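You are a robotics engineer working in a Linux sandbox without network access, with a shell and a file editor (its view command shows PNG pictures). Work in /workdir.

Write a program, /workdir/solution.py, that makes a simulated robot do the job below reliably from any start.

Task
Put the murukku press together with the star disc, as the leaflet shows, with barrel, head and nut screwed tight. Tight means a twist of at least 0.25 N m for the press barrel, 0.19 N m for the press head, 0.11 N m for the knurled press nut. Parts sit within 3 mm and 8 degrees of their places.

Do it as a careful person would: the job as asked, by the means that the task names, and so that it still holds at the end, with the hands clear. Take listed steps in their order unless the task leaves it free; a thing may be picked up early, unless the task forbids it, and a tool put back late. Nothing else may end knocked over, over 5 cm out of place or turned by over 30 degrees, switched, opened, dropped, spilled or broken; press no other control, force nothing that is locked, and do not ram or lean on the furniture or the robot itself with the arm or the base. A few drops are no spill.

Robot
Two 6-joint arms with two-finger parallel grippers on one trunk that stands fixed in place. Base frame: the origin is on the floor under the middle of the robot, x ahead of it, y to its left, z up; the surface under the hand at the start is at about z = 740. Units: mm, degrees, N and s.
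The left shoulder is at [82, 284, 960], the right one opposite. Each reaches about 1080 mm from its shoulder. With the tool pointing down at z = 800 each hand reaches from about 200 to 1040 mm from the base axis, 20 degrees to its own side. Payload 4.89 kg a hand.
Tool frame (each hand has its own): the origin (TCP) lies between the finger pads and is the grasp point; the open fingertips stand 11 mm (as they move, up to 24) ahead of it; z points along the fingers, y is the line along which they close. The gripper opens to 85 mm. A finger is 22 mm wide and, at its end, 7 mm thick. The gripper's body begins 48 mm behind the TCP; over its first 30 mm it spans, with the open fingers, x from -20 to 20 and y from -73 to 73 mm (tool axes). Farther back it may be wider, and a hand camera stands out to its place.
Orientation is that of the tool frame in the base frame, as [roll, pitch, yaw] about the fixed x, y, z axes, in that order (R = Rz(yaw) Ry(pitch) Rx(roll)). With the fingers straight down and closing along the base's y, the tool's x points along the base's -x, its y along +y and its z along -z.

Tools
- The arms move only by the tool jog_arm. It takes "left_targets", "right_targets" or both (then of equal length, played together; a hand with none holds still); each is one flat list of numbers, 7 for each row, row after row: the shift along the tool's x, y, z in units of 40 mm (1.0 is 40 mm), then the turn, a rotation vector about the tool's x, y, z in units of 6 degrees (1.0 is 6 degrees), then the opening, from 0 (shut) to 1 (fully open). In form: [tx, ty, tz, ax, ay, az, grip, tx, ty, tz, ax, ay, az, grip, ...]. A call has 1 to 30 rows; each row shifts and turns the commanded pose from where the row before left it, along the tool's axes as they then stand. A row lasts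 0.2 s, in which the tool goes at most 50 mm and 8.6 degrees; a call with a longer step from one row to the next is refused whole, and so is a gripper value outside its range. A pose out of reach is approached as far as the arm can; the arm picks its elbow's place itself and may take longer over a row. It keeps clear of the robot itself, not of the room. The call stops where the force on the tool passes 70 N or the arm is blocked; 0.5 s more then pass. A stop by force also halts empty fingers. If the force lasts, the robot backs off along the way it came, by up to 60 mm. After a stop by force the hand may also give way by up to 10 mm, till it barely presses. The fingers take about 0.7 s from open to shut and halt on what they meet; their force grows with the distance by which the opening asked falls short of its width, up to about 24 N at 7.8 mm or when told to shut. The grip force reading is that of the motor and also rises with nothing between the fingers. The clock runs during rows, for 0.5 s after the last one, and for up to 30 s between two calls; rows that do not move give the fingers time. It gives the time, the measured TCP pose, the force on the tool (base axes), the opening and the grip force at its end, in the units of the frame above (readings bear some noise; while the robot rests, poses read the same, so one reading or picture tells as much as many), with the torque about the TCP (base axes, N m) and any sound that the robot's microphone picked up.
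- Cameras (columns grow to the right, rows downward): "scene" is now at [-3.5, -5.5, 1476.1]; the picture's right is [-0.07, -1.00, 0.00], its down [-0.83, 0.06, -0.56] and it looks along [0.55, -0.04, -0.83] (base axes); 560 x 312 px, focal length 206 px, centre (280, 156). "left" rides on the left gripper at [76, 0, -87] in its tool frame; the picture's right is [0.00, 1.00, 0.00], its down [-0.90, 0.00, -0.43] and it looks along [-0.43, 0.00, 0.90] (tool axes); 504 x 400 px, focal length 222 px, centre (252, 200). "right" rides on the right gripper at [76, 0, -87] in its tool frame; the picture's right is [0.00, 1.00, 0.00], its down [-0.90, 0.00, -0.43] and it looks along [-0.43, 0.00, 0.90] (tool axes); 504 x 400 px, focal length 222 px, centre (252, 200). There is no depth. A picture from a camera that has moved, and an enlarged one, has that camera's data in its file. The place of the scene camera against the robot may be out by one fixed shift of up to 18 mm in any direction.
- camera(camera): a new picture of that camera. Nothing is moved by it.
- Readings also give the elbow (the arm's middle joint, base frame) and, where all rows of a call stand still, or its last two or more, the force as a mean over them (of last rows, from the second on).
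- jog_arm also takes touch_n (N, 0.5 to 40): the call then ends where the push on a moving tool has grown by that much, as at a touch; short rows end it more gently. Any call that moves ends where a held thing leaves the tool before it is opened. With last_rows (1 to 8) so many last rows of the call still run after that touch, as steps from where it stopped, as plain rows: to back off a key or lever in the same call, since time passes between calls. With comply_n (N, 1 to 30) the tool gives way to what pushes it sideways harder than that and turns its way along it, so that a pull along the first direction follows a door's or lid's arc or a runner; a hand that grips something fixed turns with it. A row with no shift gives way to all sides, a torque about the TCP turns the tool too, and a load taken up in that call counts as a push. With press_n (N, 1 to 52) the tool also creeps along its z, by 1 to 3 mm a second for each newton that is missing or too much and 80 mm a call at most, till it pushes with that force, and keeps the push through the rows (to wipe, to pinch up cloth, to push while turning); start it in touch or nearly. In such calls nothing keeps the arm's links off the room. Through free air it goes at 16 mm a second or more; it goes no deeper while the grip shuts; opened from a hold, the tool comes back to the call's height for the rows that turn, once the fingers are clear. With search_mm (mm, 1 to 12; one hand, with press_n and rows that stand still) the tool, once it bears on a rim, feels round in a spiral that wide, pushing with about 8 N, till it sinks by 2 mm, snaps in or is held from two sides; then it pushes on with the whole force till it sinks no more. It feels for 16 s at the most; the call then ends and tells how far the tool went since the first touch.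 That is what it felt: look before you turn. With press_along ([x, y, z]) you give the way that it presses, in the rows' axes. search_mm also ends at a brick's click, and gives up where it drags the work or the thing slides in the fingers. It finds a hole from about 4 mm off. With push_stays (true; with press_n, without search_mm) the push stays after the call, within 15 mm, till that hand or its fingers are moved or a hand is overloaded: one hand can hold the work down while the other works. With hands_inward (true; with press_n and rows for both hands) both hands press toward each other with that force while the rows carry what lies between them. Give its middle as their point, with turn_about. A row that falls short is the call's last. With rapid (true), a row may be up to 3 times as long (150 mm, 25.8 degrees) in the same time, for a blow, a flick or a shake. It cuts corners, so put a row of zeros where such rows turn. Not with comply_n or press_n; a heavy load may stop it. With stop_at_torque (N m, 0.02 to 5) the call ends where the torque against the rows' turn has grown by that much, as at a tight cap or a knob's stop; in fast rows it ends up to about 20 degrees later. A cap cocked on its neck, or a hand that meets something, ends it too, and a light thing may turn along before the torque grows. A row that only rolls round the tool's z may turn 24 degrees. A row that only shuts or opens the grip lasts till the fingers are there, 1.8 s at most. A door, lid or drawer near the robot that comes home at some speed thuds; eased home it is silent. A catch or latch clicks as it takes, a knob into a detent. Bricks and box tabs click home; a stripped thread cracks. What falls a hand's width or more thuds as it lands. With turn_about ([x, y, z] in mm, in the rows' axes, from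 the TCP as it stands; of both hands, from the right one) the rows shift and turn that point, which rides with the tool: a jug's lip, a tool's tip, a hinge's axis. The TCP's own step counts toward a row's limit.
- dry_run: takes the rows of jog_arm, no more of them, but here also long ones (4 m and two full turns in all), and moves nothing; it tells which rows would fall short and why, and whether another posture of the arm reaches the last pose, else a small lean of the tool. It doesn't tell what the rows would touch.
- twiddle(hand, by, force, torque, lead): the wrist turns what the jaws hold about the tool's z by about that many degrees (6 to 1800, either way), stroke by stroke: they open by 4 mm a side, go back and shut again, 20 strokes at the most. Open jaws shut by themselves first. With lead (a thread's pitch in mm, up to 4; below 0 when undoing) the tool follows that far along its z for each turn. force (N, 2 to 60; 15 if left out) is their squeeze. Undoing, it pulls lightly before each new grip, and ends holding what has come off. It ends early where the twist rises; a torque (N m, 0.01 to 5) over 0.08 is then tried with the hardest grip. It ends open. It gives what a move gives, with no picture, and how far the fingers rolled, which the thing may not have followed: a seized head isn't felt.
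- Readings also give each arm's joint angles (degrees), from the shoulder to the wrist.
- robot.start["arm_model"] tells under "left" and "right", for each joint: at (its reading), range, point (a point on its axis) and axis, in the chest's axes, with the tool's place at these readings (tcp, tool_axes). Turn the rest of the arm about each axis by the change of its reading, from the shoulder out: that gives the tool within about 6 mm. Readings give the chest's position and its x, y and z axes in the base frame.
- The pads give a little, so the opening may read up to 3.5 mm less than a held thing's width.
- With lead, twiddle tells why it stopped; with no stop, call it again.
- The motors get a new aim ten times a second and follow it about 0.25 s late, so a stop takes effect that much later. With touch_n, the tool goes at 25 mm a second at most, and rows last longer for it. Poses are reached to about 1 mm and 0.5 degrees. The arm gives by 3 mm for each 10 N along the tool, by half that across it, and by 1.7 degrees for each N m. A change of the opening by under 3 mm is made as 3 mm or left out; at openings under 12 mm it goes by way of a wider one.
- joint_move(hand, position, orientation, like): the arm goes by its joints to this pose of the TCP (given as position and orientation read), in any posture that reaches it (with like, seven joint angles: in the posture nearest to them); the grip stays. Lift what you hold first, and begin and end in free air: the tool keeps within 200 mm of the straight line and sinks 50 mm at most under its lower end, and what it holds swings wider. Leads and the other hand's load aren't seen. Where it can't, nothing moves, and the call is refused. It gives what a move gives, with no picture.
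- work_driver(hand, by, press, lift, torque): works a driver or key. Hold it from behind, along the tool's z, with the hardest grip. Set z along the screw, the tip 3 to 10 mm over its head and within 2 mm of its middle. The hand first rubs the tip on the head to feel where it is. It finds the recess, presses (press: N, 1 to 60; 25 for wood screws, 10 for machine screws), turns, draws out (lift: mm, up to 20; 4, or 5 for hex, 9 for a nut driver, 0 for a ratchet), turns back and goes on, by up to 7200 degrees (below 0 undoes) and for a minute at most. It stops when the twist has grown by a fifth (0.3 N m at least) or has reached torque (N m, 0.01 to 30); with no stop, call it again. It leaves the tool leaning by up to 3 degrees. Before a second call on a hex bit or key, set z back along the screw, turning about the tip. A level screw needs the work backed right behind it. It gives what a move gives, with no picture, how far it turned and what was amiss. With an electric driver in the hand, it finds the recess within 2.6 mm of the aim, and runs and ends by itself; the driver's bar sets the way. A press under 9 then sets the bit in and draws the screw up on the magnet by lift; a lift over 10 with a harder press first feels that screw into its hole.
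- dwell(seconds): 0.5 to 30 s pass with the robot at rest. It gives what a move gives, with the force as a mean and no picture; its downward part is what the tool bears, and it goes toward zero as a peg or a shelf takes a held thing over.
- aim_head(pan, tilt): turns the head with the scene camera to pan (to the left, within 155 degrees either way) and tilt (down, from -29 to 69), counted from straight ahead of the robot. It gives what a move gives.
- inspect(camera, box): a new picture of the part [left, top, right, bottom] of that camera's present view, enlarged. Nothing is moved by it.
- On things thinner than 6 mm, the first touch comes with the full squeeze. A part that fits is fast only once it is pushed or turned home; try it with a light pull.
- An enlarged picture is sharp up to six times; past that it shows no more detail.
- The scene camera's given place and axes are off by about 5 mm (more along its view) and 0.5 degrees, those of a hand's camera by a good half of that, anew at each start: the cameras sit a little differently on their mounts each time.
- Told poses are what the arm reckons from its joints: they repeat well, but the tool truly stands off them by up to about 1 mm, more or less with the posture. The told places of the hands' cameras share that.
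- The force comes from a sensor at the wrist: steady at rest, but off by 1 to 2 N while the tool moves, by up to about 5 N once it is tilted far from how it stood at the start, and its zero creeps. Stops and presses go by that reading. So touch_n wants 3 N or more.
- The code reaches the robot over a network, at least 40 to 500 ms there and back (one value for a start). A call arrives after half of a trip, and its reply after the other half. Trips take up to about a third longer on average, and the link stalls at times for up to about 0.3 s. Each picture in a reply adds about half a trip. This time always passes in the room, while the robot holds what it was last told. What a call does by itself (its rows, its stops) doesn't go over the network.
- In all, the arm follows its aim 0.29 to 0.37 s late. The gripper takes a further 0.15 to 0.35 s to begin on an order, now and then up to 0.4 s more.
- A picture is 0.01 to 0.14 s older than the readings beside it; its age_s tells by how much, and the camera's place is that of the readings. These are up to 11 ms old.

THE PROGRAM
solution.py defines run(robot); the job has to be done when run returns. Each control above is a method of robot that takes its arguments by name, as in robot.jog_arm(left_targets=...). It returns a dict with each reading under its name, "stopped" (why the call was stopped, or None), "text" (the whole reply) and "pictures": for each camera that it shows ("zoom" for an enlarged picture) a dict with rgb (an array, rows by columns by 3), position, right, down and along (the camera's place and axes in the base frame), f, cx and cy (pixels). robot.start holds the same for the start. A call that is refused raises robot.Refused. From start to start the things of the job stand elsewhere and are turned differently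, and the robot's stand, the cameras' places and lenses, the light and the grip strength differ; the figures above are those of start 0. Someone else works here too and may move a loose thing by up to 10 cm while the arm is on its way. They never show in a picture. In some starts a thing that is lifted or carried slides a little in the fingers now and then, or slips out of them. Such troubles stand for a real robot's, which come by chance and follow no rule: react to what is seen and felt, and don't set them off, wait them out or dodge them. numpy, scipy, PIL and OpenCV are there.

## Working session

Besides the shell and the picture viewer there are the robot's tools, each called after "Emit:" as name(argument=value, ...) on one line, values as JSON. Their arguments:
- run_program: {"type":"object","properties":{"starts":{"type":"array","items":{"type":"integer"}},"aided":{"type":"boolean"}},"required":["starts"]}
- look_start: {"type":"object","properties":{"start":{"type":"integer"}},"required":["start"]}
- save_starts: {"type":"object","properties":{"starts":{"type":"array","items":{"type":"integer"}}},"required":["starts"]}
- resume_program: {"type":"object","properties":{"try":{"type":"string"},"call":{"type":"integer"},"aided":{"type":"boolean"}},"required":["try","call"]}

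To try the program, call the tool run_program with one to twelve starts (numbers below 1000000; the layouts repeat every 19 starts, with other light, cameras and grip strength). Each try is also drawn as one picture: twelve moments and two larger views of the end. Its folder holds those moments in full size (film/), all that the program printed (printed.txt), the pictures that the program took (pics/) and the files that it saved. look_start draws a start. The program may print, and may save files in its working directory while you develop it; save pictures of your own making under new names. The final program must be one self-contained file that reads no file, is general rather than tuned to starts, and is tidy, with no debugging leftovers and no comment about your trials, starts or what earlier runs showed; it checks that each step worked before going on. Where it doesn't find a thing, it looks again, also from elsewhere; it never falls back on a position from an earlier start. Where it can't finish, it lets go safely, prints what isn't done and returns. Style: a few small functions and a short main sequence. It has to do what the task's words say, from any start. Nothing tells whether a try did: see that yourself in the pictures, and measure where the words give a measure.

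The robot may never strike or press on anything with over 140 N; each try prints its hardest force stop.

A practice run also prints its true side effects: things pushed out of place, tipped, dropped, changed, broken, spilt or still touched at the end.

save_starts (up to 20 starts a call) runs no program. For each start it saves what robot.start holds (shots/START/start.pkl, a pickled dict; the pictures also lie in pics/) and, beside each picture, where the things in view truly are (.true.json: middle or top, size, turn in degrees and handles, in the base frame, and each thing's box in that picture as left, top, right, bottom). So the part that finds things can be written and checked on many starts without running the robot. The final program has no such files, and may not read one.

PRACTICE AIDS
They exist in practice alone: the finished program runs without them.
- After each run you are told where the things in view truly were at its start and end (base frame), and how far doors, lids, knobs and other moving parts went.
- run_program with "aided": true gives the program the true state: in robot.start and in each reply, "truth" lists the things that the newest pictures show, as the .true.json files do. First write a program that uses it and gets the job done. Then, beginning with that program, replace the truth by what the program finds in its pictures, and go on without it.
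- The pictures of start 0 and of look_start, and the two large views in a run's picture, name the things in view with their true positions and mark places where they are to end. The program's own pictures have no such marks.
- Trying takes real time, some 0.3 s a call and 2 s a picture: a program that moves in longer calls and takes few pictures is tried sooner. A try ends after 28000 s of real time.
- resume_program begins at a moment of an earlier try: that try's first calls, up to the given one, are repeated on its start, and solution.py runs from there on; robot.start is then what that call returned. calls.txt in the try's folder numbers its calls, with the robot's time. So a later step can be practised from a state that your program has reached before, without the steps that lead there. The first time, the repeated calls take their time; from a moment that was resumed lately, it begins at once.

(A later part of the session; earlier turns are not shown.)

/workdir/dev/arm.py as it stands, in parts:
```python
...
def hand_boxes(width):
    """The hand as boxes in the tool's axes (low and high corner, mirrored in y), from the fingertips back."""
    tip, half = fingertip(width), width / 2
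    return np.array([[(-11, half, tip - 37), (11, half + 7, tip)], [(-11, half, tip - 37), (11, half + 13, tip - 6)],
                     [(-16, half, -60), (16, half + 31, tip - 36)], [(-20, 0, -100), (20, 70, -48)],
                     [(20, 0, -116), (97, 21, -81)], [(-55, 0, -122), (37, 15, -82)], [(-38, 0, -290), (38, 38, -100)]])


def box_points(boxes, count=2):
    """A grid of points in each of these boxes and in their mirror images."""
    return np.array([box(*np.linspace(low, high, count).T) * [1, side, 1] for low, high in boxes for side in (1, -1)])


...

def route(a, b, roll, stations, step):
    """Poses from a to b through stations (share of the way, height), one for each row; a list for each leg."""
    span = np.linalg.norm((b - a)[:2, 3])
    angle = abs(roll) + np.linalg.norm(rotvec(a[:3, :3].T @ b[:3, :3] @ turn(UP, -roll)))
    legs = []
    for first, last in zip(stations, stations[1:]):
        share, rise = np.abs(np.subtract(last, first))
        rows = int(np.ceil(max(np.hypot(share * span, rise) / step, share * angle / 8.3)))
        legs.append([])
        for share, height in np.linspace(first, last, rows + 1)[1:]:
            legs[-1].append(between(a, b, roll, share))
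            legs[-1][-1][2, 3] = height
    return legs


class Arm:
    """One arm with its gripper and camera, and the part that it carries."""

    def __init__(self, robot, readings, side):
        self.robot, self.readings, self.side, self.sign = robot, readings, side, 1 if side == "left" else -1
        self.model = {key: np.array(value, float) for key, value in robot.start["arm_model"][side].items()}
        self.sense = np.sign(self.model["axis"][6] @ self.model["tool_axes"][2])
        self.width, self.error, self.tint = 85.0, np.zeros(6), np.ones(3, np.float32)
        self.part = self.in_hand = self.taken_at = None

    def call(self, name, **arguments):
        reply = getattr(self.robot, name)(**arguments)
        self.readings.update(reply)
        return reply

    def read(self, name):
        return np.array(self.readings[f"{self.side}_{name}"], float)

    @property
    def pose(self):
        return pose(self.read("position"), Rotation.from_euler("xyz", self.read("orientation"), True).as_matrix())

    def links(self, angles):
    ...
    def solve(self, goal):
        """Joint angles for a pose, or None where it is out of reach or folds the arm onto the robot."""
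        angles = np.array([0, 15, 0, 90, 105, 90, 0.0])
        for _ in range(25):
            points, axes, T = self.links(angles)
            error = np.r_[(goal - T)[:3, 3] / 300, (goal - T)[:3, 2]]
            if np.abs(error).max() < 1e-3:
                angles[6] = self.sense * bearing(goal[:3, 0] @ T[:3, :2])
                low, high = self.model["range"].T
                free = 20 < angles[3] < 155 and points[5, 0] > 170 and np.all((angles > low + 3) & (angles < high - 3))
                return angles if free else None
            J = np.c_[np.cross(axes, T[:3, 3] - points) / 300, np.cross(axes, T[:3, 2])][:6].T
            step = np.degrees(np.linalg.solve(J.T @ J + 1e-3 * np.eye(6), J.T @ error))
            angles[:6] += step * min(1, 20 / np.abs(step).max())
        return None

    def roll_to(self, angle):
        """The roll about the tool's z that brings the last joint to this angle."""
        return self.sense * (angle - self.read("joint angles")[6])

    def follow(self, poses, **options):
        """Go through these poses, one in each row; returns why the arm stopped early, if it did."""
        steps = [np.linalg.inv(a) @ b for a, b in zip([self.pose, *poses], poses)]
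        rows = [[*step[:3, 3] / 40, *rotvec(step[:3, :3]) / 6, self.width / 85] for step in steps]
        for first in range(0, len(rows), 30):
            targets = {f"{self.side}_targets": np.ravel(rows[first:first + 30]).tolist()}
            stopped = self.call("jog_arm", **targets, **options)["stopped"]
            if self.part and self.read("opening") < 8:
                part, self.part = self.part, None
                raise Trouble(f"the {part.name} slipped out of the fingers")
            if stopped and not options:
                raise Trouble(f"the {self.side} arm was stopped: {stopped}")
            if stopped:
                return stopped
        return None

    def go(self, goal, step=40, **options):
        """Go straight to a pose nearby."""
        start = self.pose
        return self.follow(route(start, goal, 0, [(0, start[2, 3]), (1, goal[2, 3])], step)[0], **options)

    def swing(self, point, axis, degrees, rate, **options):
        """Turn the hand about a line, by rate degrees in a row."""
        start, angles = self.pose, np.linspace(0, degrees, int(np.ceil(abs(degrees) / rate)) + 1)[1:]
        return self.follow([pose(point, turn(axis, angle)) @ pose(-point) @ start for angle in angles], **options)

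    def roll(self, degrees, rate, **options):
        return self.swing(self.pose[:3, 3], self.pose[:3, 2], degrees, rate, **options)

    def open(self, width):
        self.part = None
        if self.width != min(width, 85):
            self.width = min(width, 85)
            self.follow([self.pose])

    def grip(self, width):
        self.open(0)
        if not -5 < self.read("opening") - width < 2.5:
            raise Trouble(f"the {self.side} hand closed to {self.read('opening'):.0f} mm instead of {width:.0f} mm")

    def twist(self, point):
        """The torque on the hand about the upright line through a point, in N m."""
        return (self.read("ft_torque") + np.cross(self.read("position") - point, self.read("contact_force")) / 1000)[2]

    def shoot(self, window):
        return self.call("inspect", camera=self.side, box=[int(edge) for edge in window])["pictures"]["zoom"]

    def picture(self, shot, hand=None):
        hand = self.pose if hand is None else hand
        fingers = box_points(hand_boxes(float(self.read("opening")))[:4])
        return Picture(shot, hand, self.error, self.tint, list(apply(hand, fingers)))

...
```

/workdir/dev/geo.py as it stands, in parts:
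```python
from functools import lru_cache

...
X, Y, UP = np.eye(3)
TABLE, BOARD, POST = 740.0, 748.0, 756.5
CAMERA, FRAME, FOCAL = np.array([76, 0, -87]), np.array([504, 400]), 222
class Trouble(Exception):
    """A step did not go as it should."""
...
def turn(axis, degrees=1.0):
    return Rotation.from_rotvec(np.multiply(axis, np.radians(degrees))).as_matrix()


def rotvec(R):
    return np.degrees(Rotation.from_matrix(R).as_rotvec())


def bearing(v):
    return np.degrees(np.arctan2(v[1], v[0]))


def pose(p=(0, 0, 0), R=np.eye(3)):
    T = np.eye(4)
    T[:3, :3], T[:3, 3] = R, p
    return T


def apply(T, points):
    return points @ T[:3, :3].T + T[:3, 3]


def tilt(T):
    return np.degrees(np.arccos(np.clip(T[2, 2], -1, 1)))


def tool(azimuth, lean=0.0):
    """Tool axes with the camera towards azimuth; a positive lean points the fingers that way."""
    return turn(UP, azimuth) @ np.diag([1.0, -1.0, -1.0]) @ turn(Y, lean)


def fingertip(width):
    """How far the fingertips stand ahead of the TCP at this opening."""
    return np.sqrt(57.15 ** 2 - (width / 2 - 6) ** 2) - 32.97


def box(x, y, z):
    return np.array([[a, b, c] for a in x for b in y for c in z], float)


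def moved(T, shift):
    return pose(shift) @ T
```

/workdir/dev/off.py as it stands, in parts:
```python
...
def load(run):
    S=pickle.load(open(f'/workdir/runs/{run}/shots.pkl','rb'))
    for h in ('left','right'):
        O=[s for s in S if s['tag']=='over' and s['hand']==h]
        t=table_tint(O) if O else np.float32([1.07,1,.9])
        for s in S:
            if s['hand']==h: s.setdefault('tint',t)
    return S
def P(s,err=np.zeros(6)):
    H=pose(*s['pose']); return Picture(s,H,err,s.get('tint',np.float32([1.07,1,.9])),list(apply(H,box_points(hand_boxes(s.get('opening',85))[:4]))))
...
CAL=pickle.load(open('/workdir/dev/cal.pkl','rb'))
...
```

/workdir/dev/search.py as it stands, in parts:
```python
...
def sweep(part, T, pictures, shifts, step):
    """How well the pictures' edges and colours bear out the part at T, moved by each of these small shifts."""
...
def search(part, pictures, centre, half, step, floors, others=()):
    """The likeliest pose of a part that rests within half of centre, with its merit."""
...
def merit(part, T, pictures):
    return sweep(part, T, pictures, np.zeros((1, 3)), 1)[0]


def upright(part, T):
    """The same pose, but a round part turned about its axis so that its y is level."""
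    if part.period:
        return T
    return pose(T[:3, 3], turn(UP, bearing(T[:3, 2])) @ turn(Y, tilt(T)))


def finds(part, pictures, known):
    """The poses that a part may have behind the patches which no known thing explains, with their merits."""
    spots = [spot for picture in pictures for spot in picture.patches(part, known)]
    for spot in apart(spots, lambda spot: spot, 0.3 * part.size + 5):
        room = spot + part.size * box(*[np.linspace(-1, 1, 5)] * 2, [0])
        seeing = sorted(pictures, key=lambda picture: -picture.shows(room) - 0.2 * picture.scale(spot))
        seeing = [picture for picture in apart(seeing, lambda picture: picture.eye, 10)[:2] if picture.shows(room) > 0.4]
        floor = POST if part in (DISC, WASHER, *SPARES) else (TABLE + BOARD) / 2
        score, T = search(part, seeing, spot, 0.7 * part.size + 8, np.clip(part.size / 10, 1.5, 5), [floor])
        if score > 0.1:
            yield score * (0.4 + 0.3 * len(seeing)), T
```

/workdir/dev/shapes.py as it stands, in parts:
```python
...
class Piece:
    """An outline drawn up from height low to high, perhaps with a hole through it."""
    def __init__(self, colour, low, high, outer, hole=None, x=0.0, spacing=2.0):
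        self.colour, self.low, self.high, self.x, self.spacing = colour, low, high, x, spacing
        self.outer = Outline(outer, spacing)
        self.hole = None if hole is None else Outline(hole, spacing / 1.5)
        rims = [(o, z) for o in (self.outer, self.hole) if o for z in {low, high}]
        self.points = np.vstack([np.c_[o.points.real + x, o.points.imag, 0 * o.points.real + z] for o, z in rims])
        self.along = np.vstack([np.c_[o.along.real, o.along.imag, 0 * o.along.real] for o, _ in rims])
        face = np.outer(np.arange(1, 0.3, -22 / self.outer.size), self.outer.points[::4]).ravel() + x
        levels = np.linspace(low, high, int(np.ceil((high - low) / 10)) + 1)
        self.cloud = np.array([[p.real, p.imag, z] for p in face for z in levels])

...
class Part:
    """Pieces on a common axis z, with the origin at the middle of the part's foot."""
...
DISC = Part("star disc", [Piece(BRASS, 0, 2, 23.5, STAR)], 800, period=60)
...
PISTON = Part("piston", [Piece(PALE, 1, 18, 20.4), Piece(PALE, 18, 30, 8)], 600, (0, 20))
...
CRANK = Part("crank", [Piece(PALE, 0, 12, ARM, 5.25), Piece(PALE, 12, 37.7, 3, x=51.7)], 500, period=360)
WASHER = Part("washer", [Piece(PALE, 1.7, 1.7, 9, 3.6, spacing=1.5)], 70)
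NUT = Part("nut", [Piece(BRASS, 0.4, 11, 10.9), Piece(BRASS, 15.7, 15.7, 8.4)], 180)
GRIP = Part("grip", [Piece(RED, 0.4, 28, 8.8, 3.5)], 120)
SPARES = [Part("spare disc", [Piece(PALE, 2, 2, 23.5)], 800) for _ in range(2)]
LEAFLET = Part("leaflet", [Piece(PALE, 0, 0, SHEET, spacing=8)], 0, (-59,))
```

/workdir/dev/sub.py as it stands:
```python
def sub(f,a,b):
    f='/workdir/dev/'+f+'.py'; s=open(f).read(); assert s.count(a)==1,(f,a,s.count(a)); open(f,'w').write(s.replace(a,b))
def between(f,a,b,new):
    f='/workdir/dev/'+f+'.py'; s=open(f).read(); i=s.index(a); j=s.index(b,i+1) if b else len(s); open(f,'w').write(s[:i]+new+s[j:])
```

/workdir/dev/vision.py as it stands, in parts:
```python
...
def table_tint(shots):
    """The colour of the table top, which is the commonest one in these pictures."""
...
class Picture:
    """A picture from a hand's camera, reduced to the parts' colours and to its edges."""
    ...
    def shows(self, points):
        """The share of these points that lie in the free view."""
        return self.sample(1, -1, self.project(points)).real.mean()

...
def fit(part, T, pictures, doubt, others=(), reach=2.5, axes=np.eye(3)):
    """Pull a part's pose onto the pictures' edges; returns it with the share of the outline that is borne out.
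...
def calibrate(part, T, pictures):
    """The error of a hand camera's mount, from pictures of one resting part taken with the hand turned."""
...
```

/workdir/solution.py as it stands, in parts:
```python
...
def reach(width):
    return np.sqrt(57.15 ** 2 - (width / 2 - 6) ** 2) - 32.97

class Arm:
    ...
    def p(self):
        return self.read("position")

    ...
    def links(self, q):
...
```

View /tmp/a.png

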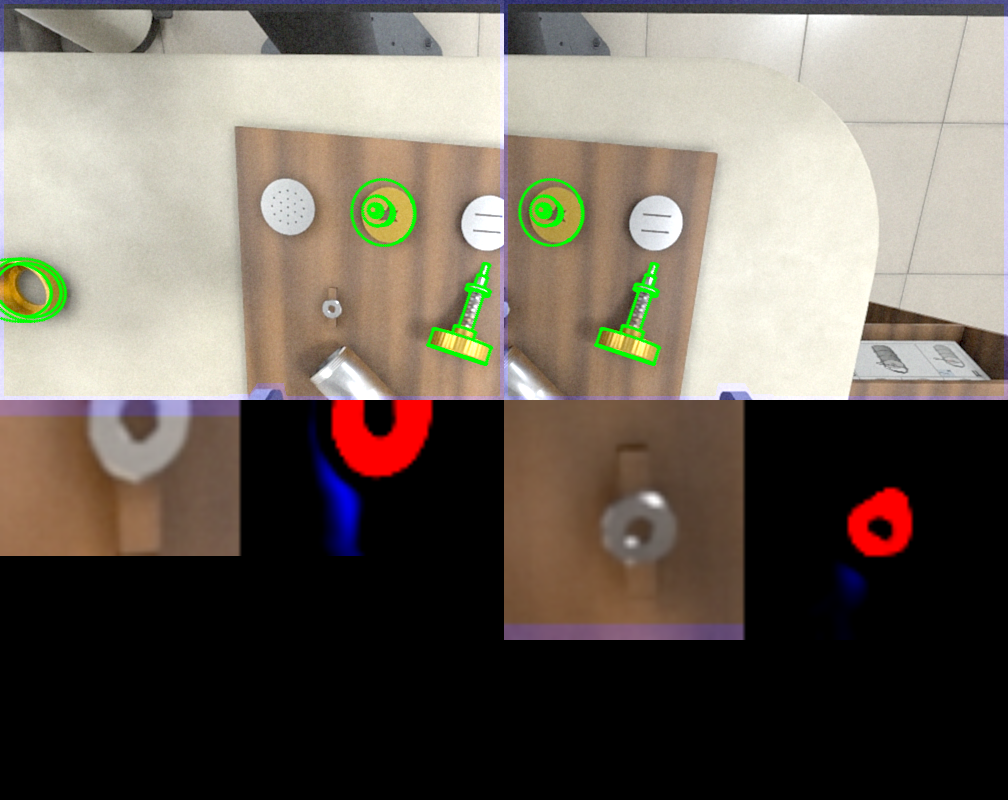

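```bash
cd /workdir; cat > /tmp/v.py <<'E'
exec(open('/workdir/dev/off.py').read())
S=load('028_start31'); O=[P(s) for s in S if s['tag']=='over' and s['hand']=='left']
c=np.array([478,200,757.]); print(CAL['028_start31','left'])
ims=[]
for ps in ([O[1]],[O[3]],[O[1],O[3]]):
    sc,T=search(WASHER,ps,c,14,1.5,[POST]); print(sc,T is not None and T[:3,3], T is not None and tilt(T))
    for z in (750,753,756.5,760,763): 
        sh=box(np.arange(-8,8,.5),np.arange(-8,8,.5),[0]); w=sweep(WASHER,pose([478,200,z]),ps,sh,1.5); print('  ',z,w.max().round(2),sh[w.argmax()])
E
python /tmp/v.py
```

```text
[-2.8  -0.29  3.93  0.34  0.22  0.08]
0.4279854804605462 [475.72 201.02 755.16] 0.4037805999267977
   750 0.44 [-3.5  1.5  0. ]
   753 0.44 [-2.5  1.5  0. ]
   756.5 0.45 [-2.  1.  0.]
   760 0.44 [-1.  1.  0.]
   763 0.47 [-0.5  0.5  0. ]
0.3102702874858648 [480.14 200.98 755.95] 0.8437328136707035
   750 0.39 [3.5 2.5 0. ]
   753 0.38 [2.5 2.  0. ]
   756.5 0.4 [1.  1.5 0. ]
   760 0.41 [-1.   1.5  0. ]
   763 0.4 [-2.  1.  0.]
0.08616092486453862 [481.29 201.01 753.79] 1.0894713146806887
   750 0.12 [3.  1.5 0. ]
   753 0.14 [2. 2. 0.]
   756.5 0.25 [-1.5  1.   0. ]
   760 0.46 [-1.  1.  0.]
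   763 0.46 [-1.   0.5  0. ]
```

```bash
cd /workdir; python - <<'E'
exec(open('dev/sub.py').read())
between('search','        floor = POST if',None,'''        step = np.clip(part.size / 10, 1.5, 5)
        floors = np.arange(0, 12.1, 2 * step)
        floors += (POST if part in (DISC, WASHER, *SPARES) else (TABLE + BOARD) / 2) - floors.mean()
        score, T = search(part, seeing, spot, 0.7 * part.size + 8, step, floors)
        if score > 0.1:
            yield score * (0.4 + 0.3 * len(seeing)), T
''')
sub('shapes','''        self.colour, self.low, self.high, self.x, self.spacing = colour, low, high, x, spacing
''','''        self.colour, self.low, self.high, self.x, self.spacing = colour, low, high, x, spacing
        self.raised = lambda rise: Piece(colour, low + rise, high + rise, outer, hole, x, spacing)
''')
between('arm','def route(','class Arm','''def route(a, b, roll, stations, step):
    """Poses from a to b, one for each row, through stations (share of the way, height)."""
    span = np.linalg.norm((b - a)[:2, 3])
    angle = abs(roll) + np.linalg.norm(rotvec(a[:3, :3].T @ b[:3, :3] @ turn(UP, -roll)))
    poses = []
    for first, last in zip(stations, stations[1:]):
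        share, rise = np.abs(np.subtract(last, first))
        rows = int(np.ceil(max(np.hypot(share * span, rise) / step, share * angle / 8.3)))
        for share, height in np.linspace(first, last, rows + 1)[1:]:
            poses.append(between(a, b, roll, share))
            poses[-1][2, 3] = height
    return poses


def stations(a, b, level):
    """Up from a to at least level, across, and down to b; the height changes near the higher end."""
    first, last = max(a[2, 3], level), max(b[2, 3], level)
    near, far = np.minimum(np.array([130, 260]) / (np.linalg.norm((b - a)[:2, 3]) + 1), 1)
    bends = (near, far) if first > last else (1 - far, 1 - near)
    return [(0, a[2, 3]), (0, first), (bends[0], first), (bends[1], last), (1, last), (1, b[2, 3])]


def gaps(points, boxes, T):
    """How far each point, and lastly the boards, lie from a hand made of these boxes."""
    local = apply(np.linalg.inv(T), points)
    local[:, 1] = np.abs(local[:, 1])
    beyond = np.maximum(boxes[:, :1] - local, local - boxes[:, 1:])
    distances = np.linalg.norm(np.maximum(beyond, 0), axis=2) + np.minimum(beyond.max(2), 0)
    return np.r_[distances.min(0), apply(T, box_points(boxes[2:]))[..., 2].min() - BOARD]


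def back(T, distance):
    """A hand's pose drawn back along its fingers."""
    return T @ pose(-distance * UP)


''')
sub('arm','''                free = 20 < angles[3] < 155 and points[5, 0] > 170 and np.all((angles > low + 3) & (angles < high - 3))
                return angles if free else None''','''                free = 20 < angles[3] < 155 and points[5, 0] > 170 and points[3:6, 2].min() > TABLE + 105
                return angles if free and np.all((angles > low + 3) & (angles < high - 3)) else None''')
sub('arm','np.ravel(rows[first:first + 30]).tolist()','np.round(rows[first:first + 30], 6).ravel().tolist()')
sub('arm','(1, goal[2, 3])], step)[0], **options)','(1, goal[2, 3])], step), **options)')
sub('arm','''    def roll_to(self''','''    def boxes(self):
        """The hand as boxes, with one more round the part that it carries."""
        boxes = hand_boxes(self.read("opening"))
        if not self.part:
            return boxes
        points = apply(self.in_hand, self.part.points)
        points[:, 1] = np.abs(points[:, 1])
        return np.r_[boxes, [[points.min(0) * [1, 0, 1], points.max(0)]]]

    def roll_to(self''')
between('arm','    def picture(',None,'''    def picture(self, shot, hand=None, hidden=()):
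        hand = self.pose if hand is None else hand
        fingers = box_points(hand_boxes(self.read("opening"))[:4])
        return Picture(shot, hand, self.error, self.tint, [*apply(hand, fingers), *hidden])

    def close_up(self, point, radius, hidden=()):
        """An enlarged picture of what lies within radius of a point."""
        view = turn(Y, 25.5) @ (apply(np.linalg.inv(self.pose), point) - CAMERA - self.error[:3])
        middle = np.clip(FRAME / 2 + FOCAL * np.array([view[1], -view[0]]) / view[2], 30, FRAME - 30)
        half = FRAME / FRAME[1] * max(FOCAL * radius / view[2], 34)
        return self.picture(self.shoot([*np.maximum(middle - half, 0), *np.minimum(middle + half, FRAME)]), None, hidden)
''')
E
cat > dev/bench.py <<'E'


# ---------------------------------------------------------------- the table

LOOSE = [RING, DISC, HEAD, BARREL, PISTON, *SPARES, CRANK, NUT, GRIP, WASHER]
WHOLE, TILES = [0, 0, 504, 400], ([0, 0, 302, 240], [202, 0, 504, 240])


def awkwardness(arm, T):
    """Hands work best from above or from their own side, with the jaws level and the camera towards the robot."""
    x, y, z = T[:3, :3].T
    return 5 * x[0] + 40 * abs(y[2]) + 30 * (1 + z[2]) + (10 * arm.sign * z[1] - 5 * z[0]) * np.hypot(*z[:2])


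class Bench:
    """Both arms, and where the things on the table are known to be."""

    def __init__(self, robot):
        readings = dict(robot.start)
        self.arms = [Arm(robot, readings, side) for side in ("left", "right")]
        self.places, self.fitted, self.site = {}, [], None

    def other(self, arm):
        return self.arms[arm is self.arms[0]]

    def middle(self, part):
        return apply(self.places[part], part.middle)

    def neighbours(self, part, point):
        return [(thing, T) for thing, T in self.places.items()
                if thing is not part and np.linalg.norm(self.middle(thing) - point) < 140]

    def obstacles(self, arm):
        other = self.other(arm)
        hand = apply(other.pose, box_points(other.boxes(), 4).reshape(-1, 3))
        return np.vstack([hand] + [apply(T, thing.cloud) for thing, T in self.places.items()])

    def choose(self, arm, options, width, also=lambda T: [T]):
        """Of options (cost, hand pose, ...), the handiest one that is clear of everything and within reach."""
        points, boxes, rated = self.obstacles(arm), hand_boxes(width), []
        for option in options:
            gap = min(gaps(points, boxes, T).min() for T in also(option[1]))
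            if gap > 1:
                rated.append((option[0] + awkwardness(arm, option[1]) + 3 * max(12 - gap, 0), option))
        for _, option in sorted(rated, key=lambda item: item[0]):
            if all(arm.solve(T) is not None for T in also(option[1])):
                return option[1:]
        raise Trouble(f"the {arm.side} hand has no room")

    def travel(self, arm, goal):
        """Move a hand to a pose by the lowest route that is clear of everything known."""
        start, angles, points, boxes = arm.pose, arm.solve(goal), self.obstacles(arm), arm.boxes()
        if angles is None:
            raise Trouble(f"a pose is out of the {arm.side} arm's reach")
        room = np.minimum(20, np.minimum(gaps(points, boxes, start), gaps(points, boxes, goal)) - 3)
        for level in np.arange(min(start[2, 3], goal[2, 3]), 1100, 15):
            poses = route(start, goal, arm.roll_to(angles[6]), stations(start, goal, level), 30 if arm.part else 45)
            if all(np.all(gaps(points, boxes, T) >= room) for T in poses):
                break
        else:
            raise Trouble(f"the {arm.side} hand has no clear way")
        arm.follow(poses)
        if np.abs(arm.pose - goal).max() > 3:
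            arm.go(goal)
        if np.abs(arm.pose - goal).max() > 5:
            raise Trouble(f"the {arm.side} arm fell short")

    def park(self, arm):
        if arm.sign * (arm.pose[1, 3] - self.site[1]) < 290 or arm.pose[2, 2] > -0.9:
            spots = [(z / 20, pose([x, self.site[1] + 310 * arm.sign, z], tool(180))) for x in (480, 540) for z in (835, 890)]
            self.travel(arm, *self.choose(arm, spots, 85))

    def roles(self, part):
        """The arm on a part's side and the other one, which gets out of its way."""
        if part not in self.places:
            self.survey()
        if part not in self.places:
            raise Trouble(f"the {part.name} is nowhere to be seen")
        arm = self.arms[bool(self.middle(part)[1] < self.site[1] - 60)]
        self.park(self.other(arm))
        return arm, self.other(arm)

    def survey(self):
        """Look over the table from above with both hands."""
        views = []
        for arm, y in zip(self.arms, (190, -230)):
            shots = []
            arm.open(85)
            for x, aside, lean in (660, 25, -8), (560, -25, 0), (470, 25, 10), (400, -25, 10):
                self.travel(arm, pose([x, y + aside, 1020], tool(180, lean)))
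                shots += [(arm.shoot(tile), arm.pose) for tile in TILES]
            arm.tint = table_tint([shot for shot, _ in shots])
            views.append([arm.picture(shot, hand) for shot, hand in shots])
        if LEAFLET not in self.places:
            self.find_leaflet(self.arms[0])
        self.update(views, 0)

    def find_leaflet(self, arm):
        self.travel(arm, pose([500, 170, 1000], tool(180, -35)))
        score, T = search(LEAFLET, [arm.picture(arm.shoot(WHOLE))], (880, 150), 200, 5, [TABLE])
        if score > 0.1:
            self.places[LEAFLET] = T

    def update(self, views, least):
        """Find anew the loose things that the pictures (a list for each hand) don't bear out where they were."""
        missing = [thing for thing in LOOSE if thing not in self.fitted and not self.still_there(thing, views)]
        known = [(thing, T) for thing, T in self.places.items() if thing not in missing]
        for thing in missing:
            found = [item for pictures in views for item in finds(thing, pictures, known) if item[0] > least]
            if found:
                self.places[thing] = max(found, key=lambda item: item[0])[1]
                known.append((thing, self.places[thing]))

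    def still_there(self, thing, views):
        if thing not in self.places:
            return False
        T = self.places[thing]
        seeing = max(([p for p in pictures if p.shows(apply(T, thing.points)) > 0.8] for pictures in views), key=len)[:2]
        if seeing:
            T, _ = fit(thing, T, seeing, [4, 4, 4, 4, 4, 4], reach=3)
            if merit(thing, T, seeing) < 0.2:
                return False
        self.places[thing] = T
        return True

    def viewpoints(self, arm, point, top, overhead=25):
        """Take a hand to two poses side by side from which its camera looks down on a point."""
        def pair(T):
            return [T @ pose(30 * side * Y) for side in (-1, 1)]

        options = []
        for azimuth, lean, rise in box((180, 135, 225, 90, 270), (0, 15, 30), (0, 40)):
            R = tool(azimuth, lean)
            spot = point - overhead * R[:, 0]
            options.append((lean / 3 + rise / 4, pose(spot + R[:, 2] * (max(830, top + 25) + rise - spot[2]) / R[2, 2], R)))
        for T in sorted(pair(*self.choose(arm, options, arm.width, pair)), key=lambda T: np.linalg.norm(T - arm.pose)):
            self.travel(arm, T)
            yield

    def look(self, arm, part):
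        """Find a loose part's pose from close by, following it if it was moved; returns the pictures."""
        arm.open(85)
        for _ in range(3):
            middle, wide, close = self.middle(part), [], []
            for _ in self.viewpoints(arm, middle, apply(self.places[part], part.points)[:, 2].max()):
                wide.append(arm.picture(arm.shoot(WHOLE)))
                close.append(arm.close_up(middle, part.size + 22))
            self.update([wide], 0.2)
            if np.linalg.norm(self.middle(part) - middle) < 14:
                step, floors = np.clip(part.size / 18, 1, 3), np.linspace(TABLE, POST, 5)
                score, T = search(part, close, self.middle(part), 9, step, floors, self.neighbours(part, middle))
                if score > 0.14:
                    self.places[part] = level(part, T)
                    return close
        del self.places[part]
        raise Trouble(f"the {part.name} is not where it was seen")

    def sight_press(self, arm, height):
        """Correct the place of the press from a picture of it at this height, taken from where the hand is."""
        press = Part("press", [piece.raised(self.places[part][2, 3] - TABLE)
                               for part in (RING, BARREL, HEAD) if part in self.fitted for piece in part.pieces], 0)
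        carried = [apply(arm.pose @ arm.in_hand, piece.points) for piece in arm.part.pieces] if arm.part else []
        picture = arm.close_up(self.site + height * UP, 50, carried)
        above = [(part, self.places[part]) for part in (CRANK, WASHER, NUT) if part in self.fitted]
        T, support = fit(press, pose(self.site), [picture], [3, 3, 0.3, 0.1, 0.1, 0.1], above)
        if support < 0.15:
            raise Trouble("the press is not where it was")
        self.shift_press(apply(T, height * UP) - self.site)

    def shift_press(self, shift):
        self.site = self.site + shift * [1, 1, 0]
        self.places.update({part: moved(self.places[part], shift * [1, 1, 0]) for part in self.fitted})
E
sed -i 's/def upright(part, T):/def level(part, T):/' dev/search.py; sed -i 's/for level in np.arange/for height in np.arange/; s/stations(start, goal, level)/stations(start, goal, height)/' dev/bench.py
cat > dev/hands.py <<'E'


# ---------------------------------------------------------------- handling

Hold = namedtuple("Hold", "height depth width leans")
Hold.__doc__ = "A grip on a part's axis: the height on it, how far the fingertips pass it, the width, the hand's leans."

ANY_LEAN = (0, 15, -15, 25, -25, 35, -35)
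TOP_HOLDS = {RING: Hold(12, 4, 57, ANY_LEAN), DISC: Hold(1, 3, 47, (0,)), BARREL: Hold(78, 12, 48, (0,)),
             PISTON: Hold(25, 5, 16, (0,)), HEAD: Hold(62, 6, 22, ANY_LEAN), CRANK: Hold(7, 4.5, 21.6, ANY_LEAN),
             WASHER: Hold(1, 3, 18, (0,)), NUT: Hold(9, 4.5, 22, ANY_LEAN), GRIP: Hold(20, 6, 17.5, ANY_LEAN)}
SIDE_HOLDS = {BARREL: Hold(60, 12, 48, (-60, -70, -50, 60, 70)), HEAD: Hold(8, 8, 57, (-65, -75, -58))}

# Heights of each part's foot over the table: where it enters, where it is let go, and where it ends.
Fit = namedtuple("Fit", "entry stop seat")
FITS = {DISC: Fit(20, 20, 4), BARREL: Fit(18, 12, 6), PISTON: Fit(96, 71, 6), HEAD: Fit(96, 90, 84),
        CRANK: Fit(174, 150, 150), WASHER: Fit(174, 164, 162), NUT: Fit(174, 171, 164), GRIP: Fit(188, 162, 162)}
PIN = np.array([51.7, 0, 0])


def hold_pose(hold, azimuth, lean):
    return back(pose(hold.height * UP, tool(azimuth, lean)), fingertip(hold.width) - hold.depth)


def grasps(part, T):
    """The ways to take a part as it lies: cost, hand pose, the part's pose, and the hold."""
    hold = (TOP_HOLDS if tilt(T) < 45 else SIDE_HOLDS).get(part)
    if hold is None:
        raise Trouble(f"the {part.name} has fallen over")
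    ends = [T, T @ pose(90 * UP, turn(Y, 180))] if part is BARREL else [T]
    for end in ends:
        for rank, lean in enumerate(hold.leans):
            for azimuth in (0, 180) if part is CRANK else range(0, 360, 15):
                yield 3 * rank + 15 * (part is CRANK and azimuth == 0), end @ hold_pose(hold, azimuth, lean), end, hold


def close_in(arm, goal, width):
    """Bring the open fingers to a part from just behind it, feeling the way, and grip it."""
    if not arm.go(back(goal, 9), 3, touch_n=4) and not arm.go(goal, 1.5, touch_n=4):
        return arm.grip(width)
    if (goal - arm.pose)[:3, 3] @ goal[:3, 2] > 7:
        raise Trouble(f"the {arm.side} hand met something on its way in")
    arm.go(back(arm.pose, 2 + fingertip(width) - fingertip(arm.width)))
    return arm.grip(width)


def pick(bench, arm, part):
    """Take a loose part and lift it clear."""
    pictures = bench.look(arm, part)
    options = list(grasps(part, bench.places[part]))
    opening = min(options[0][3].width + (24 if part is RING else 16), 85)
    hand, T, hold = bench.choose(arm, options, opening, lambda hand: [hand, back(hand, 35)])
    arm.open(opening)
    bench.travel(arm, back(hand, 35))
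    middle = apply(T, part.middle)
    pictures.append(arm.close_up(middle, part.size + 12))
    others = bench.neighbours(part, middle)
    seen, _ = fit(part, T, pictures, [2] * 6, others, 1.2)
    if fit(part, seen, pictures[-1:], [1] * 6, others, 1.2)[1] < 0.18:
        raise Trouble(f"the {part.name} has been moved")
    close_in(arm, moved(hand, apply(seen, hold.height * UP) - apply(T, hold.height * UP)), hold.width)
    arm.part, arm.in_hand, arm.taken_at = part, np.linalg.inv(arm.pose) @ seen, arm.pose
    arm.in_hand[1, 3] -= apply(arm.in_hand, hold.height * UP)[1]
    del bench.places[part]
    arm.go(moved(arm.pose, 30 * UP), 10)


def sight_part(arm):
    """Correct the pose of the carried part in the hand from a picture."""
    part, hand = arm.part, arm.pose
    picture = arm.close_up(apply(hand @ arm.in_hand, part.middle), part.size + 12)
    T, support = fit(part, hand @ arm.in_hand, [picture], [2, 1, 1, 1, 3, 1], reach=2, axes=hand[:3, :3])
    if support < 0.15:
        raise Trouble(f"the {part.name} has shifted in the fingers")
    arm.in_hand = np.linalg.inv(hand) @ T


def release(arm, spare=12):
    """Open the fingers and draw them back."""
    arm.open(max(arm.width, arm.read("opening") + spare * (arm.width == 0)))
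    arm.go(back(arm.pose, 40), 10)


def set_down(bench, arm, hand):
    """Lower the carried part by touch onto what lies under this pose of the hand, and let go."""
    part = arm.part
    bench.travel(arm, moved(hand, 30 * UP))
    if not arm.go(moved(hand, 10 * UP), 3, touch_n=4):
        arm.go(moved(hand, -12 * UP), 1, touch_n=3)
    bench.places[part] = arm.pose @ arm.in_hand
    release(arm)


def seat(bench, part):
    """The point on the table under a part's place in the press."""
    return apply(bench.places[CRANK], PIN) * [1, 1, 0] + TABLE * UP if part is GRIP else bench.site


def placing(bench, arm, part):
    """How to turn the carried part, upright, so that the hand has room over its place."""
    def swept(hand):
        return [hand, moved(hand, (FITS[part].entry - FITS[part].stop + 30) * UP)]

    options = []
    for yaw in range(0, 360, 15):
        T = pose(seat(bench, part) + FITS[part].stop * UP, turn(UP, yaw))
        options.append((-30 * arm.sign * T[1, 0] * (part is CRANK), T @ np.linalg.inv(arm.in_hand), T[:3, :3]))
    return bench.choose(arm, options, arm.read("opening") + 12, swept, part)[1]


def insert(bench, arm, part):
    """Lower the carried part into its place by sight and touch, trying a little to the side where it catches."""
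    entry, stop, _ = FITS[part]
    R = placing(bench, arm, part)

    def aim(height, offset=(0, 0)):
        return pose(seat(bench, part) + [*offset, height], R) @ np.linalg.inv(arm.in_hand)

    def sight():
        sight_part(arm)
        bench.sight_press(arm, entry - 15)
        if part is GRIP:
            sight_crank(bench, arm)

    bench.travel(arm, aim(entry + 30))
    sight()
    for offset in [(0, 0), (0, 0), *(turn(UP, 137.5 * k)[:2, 0] * (0.7 + 0.12 * k) for k in range(10))]:
        arm.go(aim(entry + 9), 10)
        sight()
        arm.go(aim(entry + 6, offset))
        arm.go(aim(entry + 3, offset))
        arm.go(aim(stop - (0 if part is PISTON else 3), offset), 1, touch_n=3)
        if (arm.pose @ arm.in_hand)[2, 3] - TABLE < max(stop + 1.5, entry - 4) + 1.5 * (part is DISC):
            bench.places[part] = pose(seat(bench, part) + (stop if part in THREADS else FITS[part].seat) * UP, R)
            bench.fitted.append(part)
            return release(arm, 7 if part is PISTON else 12)
    raise Trouble(f"the {part.name} does not go into its place")


def sight_crank(bench, arm):
    """Correct the crank's pose from a picture, as it turns about the spindle."""
    carried = [apply(arm.pose @ arm.in_hand, arm.part.points)] if arm.part else []
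    T = bench.places[CRANK]
    picture = arm.close_up(apply(T, CRANK.middle), 50, carried)
    others = [(part, bench.places[part]) for part in (HEAD, NUT) if part in bench.fitted]
    bench.places[CRANK], support = fit(CRANK, T, [picture], [1.5, 1.5, 0.5, 1, 1, 3], others)
    if support < 0.15:
        raise Trouble("the crank is not where it was")


def check_seat(bench, arm, part):
    """Make sure from two pictures that a part sits where it should."""
    T, top = bench.places[part], max(apply(bench.places[thing], thing.points)[:, 2].max() for thing in bench.fitted)
    arm.open(85)
    pictures = []
    for _ in bench.viewpoints(arm, apply(T, part.middle), top, 76 if part is PISTON else 25):
        bench.sight_press(arm, min(T[2, 3] - TABLE + part.middle[2], 110))
        pictures.append(arm.close_up(bench.middle(part), part.size + 12))
    T = bench.places[part]
    seen, support = fit(part, T, pictures, [1, 1, 3, 5, 5, 5], bench.neighbours(part, T[:3, 3]))
    if support < 0.12 or np.linalg.norm((seen - T)[:3, 3]) > 3 or tilt(seen) > 10:
        raise Trouble(f"the {part.name} does not sit in its place")
    if part is CRANK:
        bench.places[part] = seen
E
cat > dev/steps.py <<'E'


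# ---------------------------------------------------------------- screwing

# The twist that counts as tight and the one aimed at, the push and the most strokes of the running in,
# how the other hand holds the press (heights from the table), and the hold for the last turn.
Thread = namedtuple("Thread", "tight aim push strokes steady hold")
THREADS = {BARREL: Thread(0.25, 0.36, 8, 5, Hold(16.3, 9.5, 57, (62,)), Hold(88, 9, 48, (0,))),
           HEAD: Thread(0.19, 0.3, 6, 5, Hold(47, 12, 48, (70,)), Hold(5, 11, 57, (-50,))),
           NUT: Thread(0.11, 0.15, 4, 10, Hold(91, 11, 57, (72,)), TOP_HOLDS[NUT])}


def steady(bench, arm, hold):
    """Take hold of the press from the arm's own side."""
    def hand():
        return pose(bench.site) @ hold_pose(hold, -90 * arm.sign, hold.leans[0])

    if arm.width:
        arm.open(85)
        bench.travel(arm, back(hand(), 55))
        bench.sight_press(arm, hold.height + 10)
        close_in(arm, hand(), hold.width)


def seated(bench, part):
    return pose(bench.site + FITS[part].seat * UP)


def run_in(bench, arm, part):
    """Spin a part down its thread from above, stroke by stroke, until it resists."""
    thread, hold = THREADS[part], TOP_HOLDS[part]
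    hand = hold_pose(hold, 180, 0)
    arm.open(hold.width + 14)
    bench.travel(arm, back(seated(bench, part) @ hand, 35))
    arm.roll(arm.roll_to(-165 * arm.sense), 20)
    bench.sight_press(arm, min(FITS[part].seat + hold.height, 110))
    for stroke in range(thread.strokes):
        arm.roll(arm.roll_to(-165 * arm.sense), 20)
        goal = seated(bench, part) @ hold_pose(hold, bearing(arm.pose[:3, 0]), 0)
        if stroke:
            arm.go(goal)
            arm.grip(hold.width)
        else:
            close_in(arm, goal, hold.width)
        stopped = arm.roll(330, 12, press_n=thread.push, stop_at_torque=0.08)
        arm.open(hold.width + 14)
        if stopped:
            break
    bench.places[part] = seated(bench, part)
    release(arm)


def tighten(bench, arm, part):
    """Turn a part in short slow strokes until the wrist measures a twist well over the one asked for."""
    thread = THREADS[part]
    hold, azimuth = thread.hold, 90 * arm.sign + 20
    arm.open(hold.width + 16)
    bench.travel(arm, back(seated(bench, part) @ hold_pose(hold, azimuth, hold.leans[0]), 40))
    bench.sight_press(arm, min(FITS[part].seat + hold.height, 110))
    for stroke in range(30):
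        close_in(arm, seated(bench, part) @ hold_pose(hold, azimuth, hold.leans[0]), hold.width)
        arm.swing(bench.site, -UP, 40, 1.5, stop_at_torque=thread.aim)
        loaded = arm.twist(bench.site)
        arm.open(hold.width + 16)
        if loaded - arm.twist(bench.site) > 1.15 * thread.tight:
            return release(arm)
        arm.swing(bench.site, UP, (azimuth - bearing(arm.pose[:3, 0]) + 180) % 360 - 180, 8)
    raise Trouble(f"the {part.name} does not come tight")


# ---------------------------------------------------------------- the job

def calibrate_hand(bench, arm):
    """Measure how a hand's camera sits, from pictures of the ring taken with the hand turned three ways."""
    pictures = []
    bench.park(bench.other(arm))
    arm.open(85)
    for azimuth, height, aside in (190, 60, 0), (190, 100, -50), (100, 60, 0), (100, 100, 50), (280, 60, 0), (280, 100, 50):
        bench.travel(arm, pose(bench.site + height * UP, tool(azimuth * arm.sign)) @ pose(aside * Y))
        pictures.append(arm.close_up(bench.site + 9 * UP, 55))
    score, T = search(RING, pictures[:1], bench.site, 18, 2, [TABLE])
    if score < 0.2:
        raise Trouble("the ring is not where it was put")
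    error, T = calibrate(RING, pose(T[:3, 3] * [1, 1, 0] + TABLE * UP), pictures)
    if min(merit(RING, T, [picture]) for picture in pictures) < 0.15:
        raise Trouble("the pictures of the ring disagree")
    arm.error = error
    bench.shift_press(T[:3, 3] - bench.site)


def set_ring(bench, ring):
    """Stand the ring in the open between the two hands, and use it to check their cameras."""
    bench.fitted.clear()
    if DISC not in bench.places:
        bench.survey()
    if DISC not in bench.places:
        raise Trouble("the star disc is nowhere to be seen")
    bench.site = bench.middle(DISC) * [1, 1, 0] + [130, -250, TABLE]
    arm, other = bench.roles(ring)
    pick(bench, arm, ring)
    hands = [(0, pose(bench.site, turn(UP, yaw)) @ np.linalg.inv(arm.in_hand)) for yaw in range(0, 360, 30)]
    set_down(bench, arm, *bench.choose(arm, hands, 85))
    bench.fitted.append(ring)
    bench.places[ring] = pose(bench.site)
    calibrate_hand(bench, arm)
    calibrate_hand(bench, other)


def fit_part(bench, part):
    """Fetch a part, put it in its place and see that it sits there."""
    arm, other = bench.roles(part)
    if part not in bench.fitted:
        if part is GRIP:
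            steady(bench, other, THREADS[NUT].steady)
        pick(bench, arm, part)
        insert(bench, arm, part)
        bench.worker = arm
    check_seat(bench, bench.worker, part)


def screw(bench, part):
    """Run a part in, then tighten it while the other hand holds the press."""
    arm, other = bench.worker, bench.other(bench.worker)
    bench.park(other)
    if part is NUT:
        steady(bench, other, THREADS[part].steady)
    run_in(bench, arm, part)
    if other.width:
        bench.travel(arm, pose(arm.pose[:3, 3] + 25 * UP, tool(90 * arm.sign)))
    steady(bench, other, THREADS[part].steady)
    tighten(bench, arm, part)
    release(other, 30)
    bench.park(other)
    check_seat(bench, arm, part)
    if part is NUT:
        sight_crank(bench, arm)


def free_hands(bench):
    """Put back what a hand carries, let go of what it holds, and draw it out from among the things."""
    for arm in bench.arms:
        if arm.part:
            set_down(bench, arm, arm.taken_at)
        elif not arm.width or gaps(bench.obstacles(arm), arm.boxes(), arm.pose).min() < 12:
            release(arm, 16)


def attempt(bench, step, part, tries=4):
    for _ in range(tries):
        try:
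            free_hands(bench)
            step(bench, part)
            return True
        except Trouble as trouble:
            print(f"{step.__name__} ({part.name}): {trouble}")
    return False


def withdraw(bench, _):
    for arm in bench.arms:
        bench.park(arm)


STEPS = [(set_ring, RING), (fit_part, DISC), (fit_part, BARREL), (screw, BARREL), (fit_part, PISTON), (fit_part, HEAD),
         (screw, HEAD), (fit_part, CRANK), (fit_part, WASHER), (fit_part, NUT), (screw, NUT), (fit_part, GRIP)]


def run(robot):
    bench, steps = Bench(robot), list(STEPS)
    while steps and attempt(bench, *steps[0]):
        del steps[0]
    attempt(bench, withdraw, RING)
    print("Not done: " + ", ".join(f"{step.__name__} ({part.name})" for step, part in steps) if steps else "Done.")
E
python - <<'E'
exec(open('/workdir/dev/sub.py').read())
sub('geo','from functools','from collections import namedtuple\nfrom functools')
sub('bench','''    def obstacles(self, arm):
''','''    def obstacles(self, arm, skip=()):
''')
sub('bench','''for thing, T in self.places.items()])

    def choose(self, arm, options, width, also=lambda T: [T]):''','''for thing, T in self.places.items() if thing not in skip])

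    def choose(self, arm, options, width, also=lambda T: [T], skip=()):''')
sub('bench','self.obstacles(arm), hand_boxes(width), []','self.obstacles(arm, skip), hand_boxes(width), []')
sub('hands','swept, part)[1]','swept, bench.fitted)[1]')
sub('hands','lambda hand: [hand, back(hand, 35)])','lambda hand: [hand, back(hand, 35)], [part])')
sub('arm','''        reply = getattr(self.robot, name)(**arguments)
''','''        try:
            reply = getattr(self.robot, name)(**arguments)
        except self.robot.Refused as refusal:
            raise Trouble(f"{name} was refused: {refusal}") from refusal
''')
E
cat > build.sh <<'E'
#!/bin/bash
cd /workdir/dev; cat geo.py shapes.py vision.py search.py arm.py bench.py hands.py steps.py > ../solution.py
for f in "$@"; do cat $f.py >> ../solution.py; done; python -m pyflakes ../solution.py 2>/dev/null; wc -l ../solution.py
E
chmod +x build.sh; ./build.sh
```

```text
1108 ../solution.py
```

```bash
cd /workdir; cat > dev/fake.py <<'E'
import pickle,sys,time,traceback
exec(open('/workdir/solution.py').read().split('# DEBUG')[0])
np.set_printoptions(precision=0,suppress=True,linewidth=200)
LAY=pickle.load(open('/workdir/dev/layouts.pkl','rb'))
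NAMES={'press ring':RING,'star disc':DISC,'press barrel':BARREL,'press piston':PISTON,'press head':HEAD,'press crank':CRANK,'press washer':WASHER,'knurled press nut':NUT,'crank grip':GRIP,'ribbon disc':SPARES[0],'sieve disc':SPARES[1]}
def truth(k,rng=None):
    d=LAY[k]; s=np.array(d['star disc']['centre']); out={}
    for n,p in NAMES.items():
        t=d.get(n) or dict(centre=np.array(LAY[0][n]['centre'])-LAY[0]['star disc']['centre']+s,yaw=0,tilt=0)
        out[p]=pose(t['centre'],turn(UP,t['yaw'])@turn(Y,t['tilt']))@pose(-p.middle)
    t=d.get('murukku press leaflet') or dict(centre=s+[390,-80,115],yaw=-90)
    c=np.array(t['centre'])+turn(UP,t['yaw']+90)@[-96.5+80,0,0]; out[LEAFLET]=pose(c,turn(UP,t['yaw']+90)@turn(Y,-59))
    if rng is not None:
        for p in (HEAD,BARREL,PISTON,CRANK,NUT,GRIP,RING):
            for _ in range(50):
                m=apply(out[p],p.middle); T=pose(m+[*rng.uniform(-70,70,2),0],turn(UP,rng.uniform(-90,90)))@pose(-m)@out[p]
                c=apply(T,p.cloud); o=np.vstack([apply(U,q.cloud) for q,U in out.items() if q is not p])
                if c[:,0].min()>s[0]-140 and np.linalg.norm(c[::3,None,:2]-o[None,::2,:2],axis=2).min()>15: out[p]=T; break
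    return out
class Fake:
    class Refused(Exception): pass
    def __init__(s,k):
        s.start=pickle.load(open(f'/workdir/shots/{k}/start.pkl','rb')); s.t=0; s.calls=0; s.pics=0; s.want=0; s.notes=[]
    def jog_arm(s,left_targets=None,right_targets=None,**o):
        a=B.arms[left_targets is None]; rows=np.reshape(left_targets or right_targets,(-1,7)); T=a.pose; q=a.read('joint angles'); s.calls+=1; s.t+=.2*len(rows)+1
        for i,r in enumerate(rows):
            pure=not r[:5].any()
            if np.linalg.norm(r[:3])*40>50 or np.linalg.norm(r[3:6])*6>(24 if pure else 8.6): raise s.Refused(str(r))
            T=T@pose(r[:3]*40,turn(r[3:6]*6))
            if pure: q[6]+=a.sense*r[5]*6
            elif i%5==4 or i==len(rows)-1:
                k=a.solve(T)
                if k is None: s.notes.append(f'{a.side[0]} unreachable {T[:3,3]}')
                else: q=k
            if abs(q[6])>175: s.notes.append('q7 limit')
            if a.side=='right' and T[1,3]<TR[DISC][1,3]-615 and T[2,3]>860: s.notes.append(f'sill {T[:3,3]}')
        w=rows[-1,6]*85
        return {a.side+'_position':T[:3,3],a.side+'_orientation':Rotation.from_matrix(T[:3,:3]).as_euler('xyz',True),a.side+'_joint angles':q,a.side+'_opening':w or s.want,'stopped':'torque' if 'stop_at_torque' in o else None}
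class Pic: pass
def shoot(a,w): R.pics+=1; R.t+=.7
Arm.shoot=shoot; Arm.picture=lambda *a:Pic(); table_tint=lambda s:1
g0=Arm.grip
def grip(a,w): R.want=w; g0(a,w)
Arm.grip=grip; Arm.twist=lambda a,p:.5*(a.width==0)
fit=lambda part,T,*a,**k:(T,1); merit=lambda *a:1; calibrate=lambda p,T,ps:(np.zeros(6),T)
search=lambda part,*a:(1,B.places.get(part,TR[part]))
def update(b,views,least):
    if not least: b.places.update({p:T for p,T in TR.items() if p not in b.fitted})
Bench.update=update
i0=Bench.__init__
def init(b,r):
    global B; i0(b,r); B=b
Bench.__init__=init
c0=Bench.choose
def choose(b,arm,options,width,also=lambda T:[T],skip=()):
    r=c0(b,arm,options,width,also,skip); T=r[0]
    if skip:
        gap=min(gaps(b.obstacles(arm,skip),hand_boxes(width),U).min() for U in also(T)); who=(arm.part or skip[0]).name[:2]
        lean=np.degrees(np.arccos(-T[2,2]))
        if gap<10 or V: R.notes.append(f'{who}{"+" if arm.part else "-"} gap{gap:.0f} az{bearing(T[:3,0]):.0f} lean{lean*np.sign(T[2,0]):.0f} q7 {arm.solve(T)[6]:.0f}')
    return r
Bench.choose=choose
V='v' in sys.argv
for k in eval(sys.argv[1]):
    R=Fake(k%19); TR=truth(k%19,np.random.default_rng(k) if k>18 else None); t0=time.time(); print(k,end=' ')
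    run(R); print('   t=%.0f calls=%d pics=%d cpu=%.0f'%(R.t,R.calls,R.pics,time.time()-t0),'; '.join(R.notes[:24 if V else 6]),flush=True)
E
export OMP_NUM_THREADS=1 OPENBLAS_NUM_THREADS=1; python dev/fake.py "[0]" v
```

```text
0 set_ring (ring): a pose is out of the left arm's reach
set_ring (ring): a pose is out of the left arm's reach
set_ring (ring): a pose is out of the left arm's reach
set_ring (ring): a pose is out of the left arm's reachTraceback (most recent call last):
  File "/workdir/dev/fake.py", line 66, in <module>
    run(R); print('   t=%.0f calls=%d pics=%d cpu=%.0f'%(R.t,R.calls,R.pics,time.time()-t0),'; '.join(R.notes[:24 if V else 6]),flush=True)
    ~~~^^^
  File "<string>", line 1107, in run
  File "<string>", line 1087, in attempt
  File "<string>", line 1096, in withdraw
  File "<string>", line 668, in park
TypeError: 'NoneType' object is not subscriptable
```

```bash
cd /workdir; wc -l dev/{geo,shapes,vision,search,arm,bench,hands,steps}.py; cat > /tmp/t.py <<'E'
import pickle
exec(open('/workdir/solution.py').read()); np.set_printoptions(precision=2,suppress=True,linewidth=200)
class R: start=pickle.load(open('/workdir/shots/0/start.pkl','rb'))
b=Bench(R)
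for a in b.arms:
    print(a.model['range'].T, a.sense); print(a.links(a.read('joint angles'))[0], a.solve(a.pose), a.read('joint angles'))
E
python /tmp/t.py
```

```text
   65 dev/geo.py
  107 dev/shapes.py
  170 dev/vision.py
   77 dev/search.py
  180 dev/arm.py
  172 dev/bench.py
  164 dev/hands.py
  173 dev/steps.py
 1108 total
[[-170.  -95.    0.    2.  -66. -170. -175.]
 [ 170.  112.    0.  164.  273.  170.  175.]] -1.0
[[  60.    420.    960.2 ]
 [  81.83  283.69  960.2 ]
 [  81.83  283.69  960.2 ]
 [ 115.08  421.74 1381.63]
 [ 483.91  480.84 1262.53]
 [ 503.95  355.43 1262.53]
 [ 602.74  371.26 1162.51]] None [ -9.1   7.4   0.  100.3 107.7  90.   -9.1]
[[-170.  -95.    0.    2.  -66. -170. -175.]
 [ 170.  112.    0.  164.  273.  170.  175.]] 1.0
[[  60.   -420.    960.2 ]
 [  46.02 -282.7   960.2 ]
 [  46.02 -282.7   960.2 ]
 [ 188.54 -399.91 1364.85]
 [ 566.08 -361.48 1266.79]
 [ 553.3  -235.18 1266.79]
 [ 652.7  -225.04 1166.79]] None [  5.8  17.8   0.   86.7 104.5  90.    5.8]
```

```bash
cd /workdir; python - <<'E'
exec(open('/workdir/dev/sub.py').read())
sub('arm','np.all((angles > low + 3) & (angles < high - 3))','np.all((1.02 * angles >= low) & (1.02 * angles <= high))')
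sub('steps','''    for arm in bench.arms:
        bench.park(arm)
''','''    for arm in bench.arms if bench.fitted else []:
        bench.park(arm)
''')
E
./build.sh; export OMP_NUM_THREADS=1 OPENBLAS_NUM_THREADS=1; python dev/fake.py "[0]" v
```

```text
1108 ../solution.py
0 Done.
   t=770 calls=285 pics=163 cpu=7 ri- gap43 az180 lean0 q7 24; st- gap23 az180 lean0 q7 0; st+ gap48 az-180 lean-0 q7 27; ba- gap37 az-165 lean30 q7 7; ba+ gap25 az135 lean-60 q7 -15; r unreachable [525.  25. 762.]; r unreachable [525.  26. 761.]; pi- gap30 az180 lean0 q7 12; pi+ gap120 az180 lean0 q7 27; he- gap47 az44 lean34 q7 -141; he+ gap20 az90 lean-75 q7 -87; r unreachable [525.  15. 794.]; r unreachable [525.  18. 793.]; r unreachable [525.  25. 791.]; r unreachable [525.  26. 790.]; cr- gap15 az-157 lean15 q7 -36; cr+ gap175 az105 lean15 q7 102; wa- gap42 az180 lean0 q7 7; wa+ gap175 az180 lean0 q7 27; nu- gap43 az180 lean0 q7 -6; nu+ gap178 az-180 lean-0 q7 32; sill [ 595. -342.  867.]; sill [ 595. -342.  897.]; sill [ 595. -342.  927.]
```

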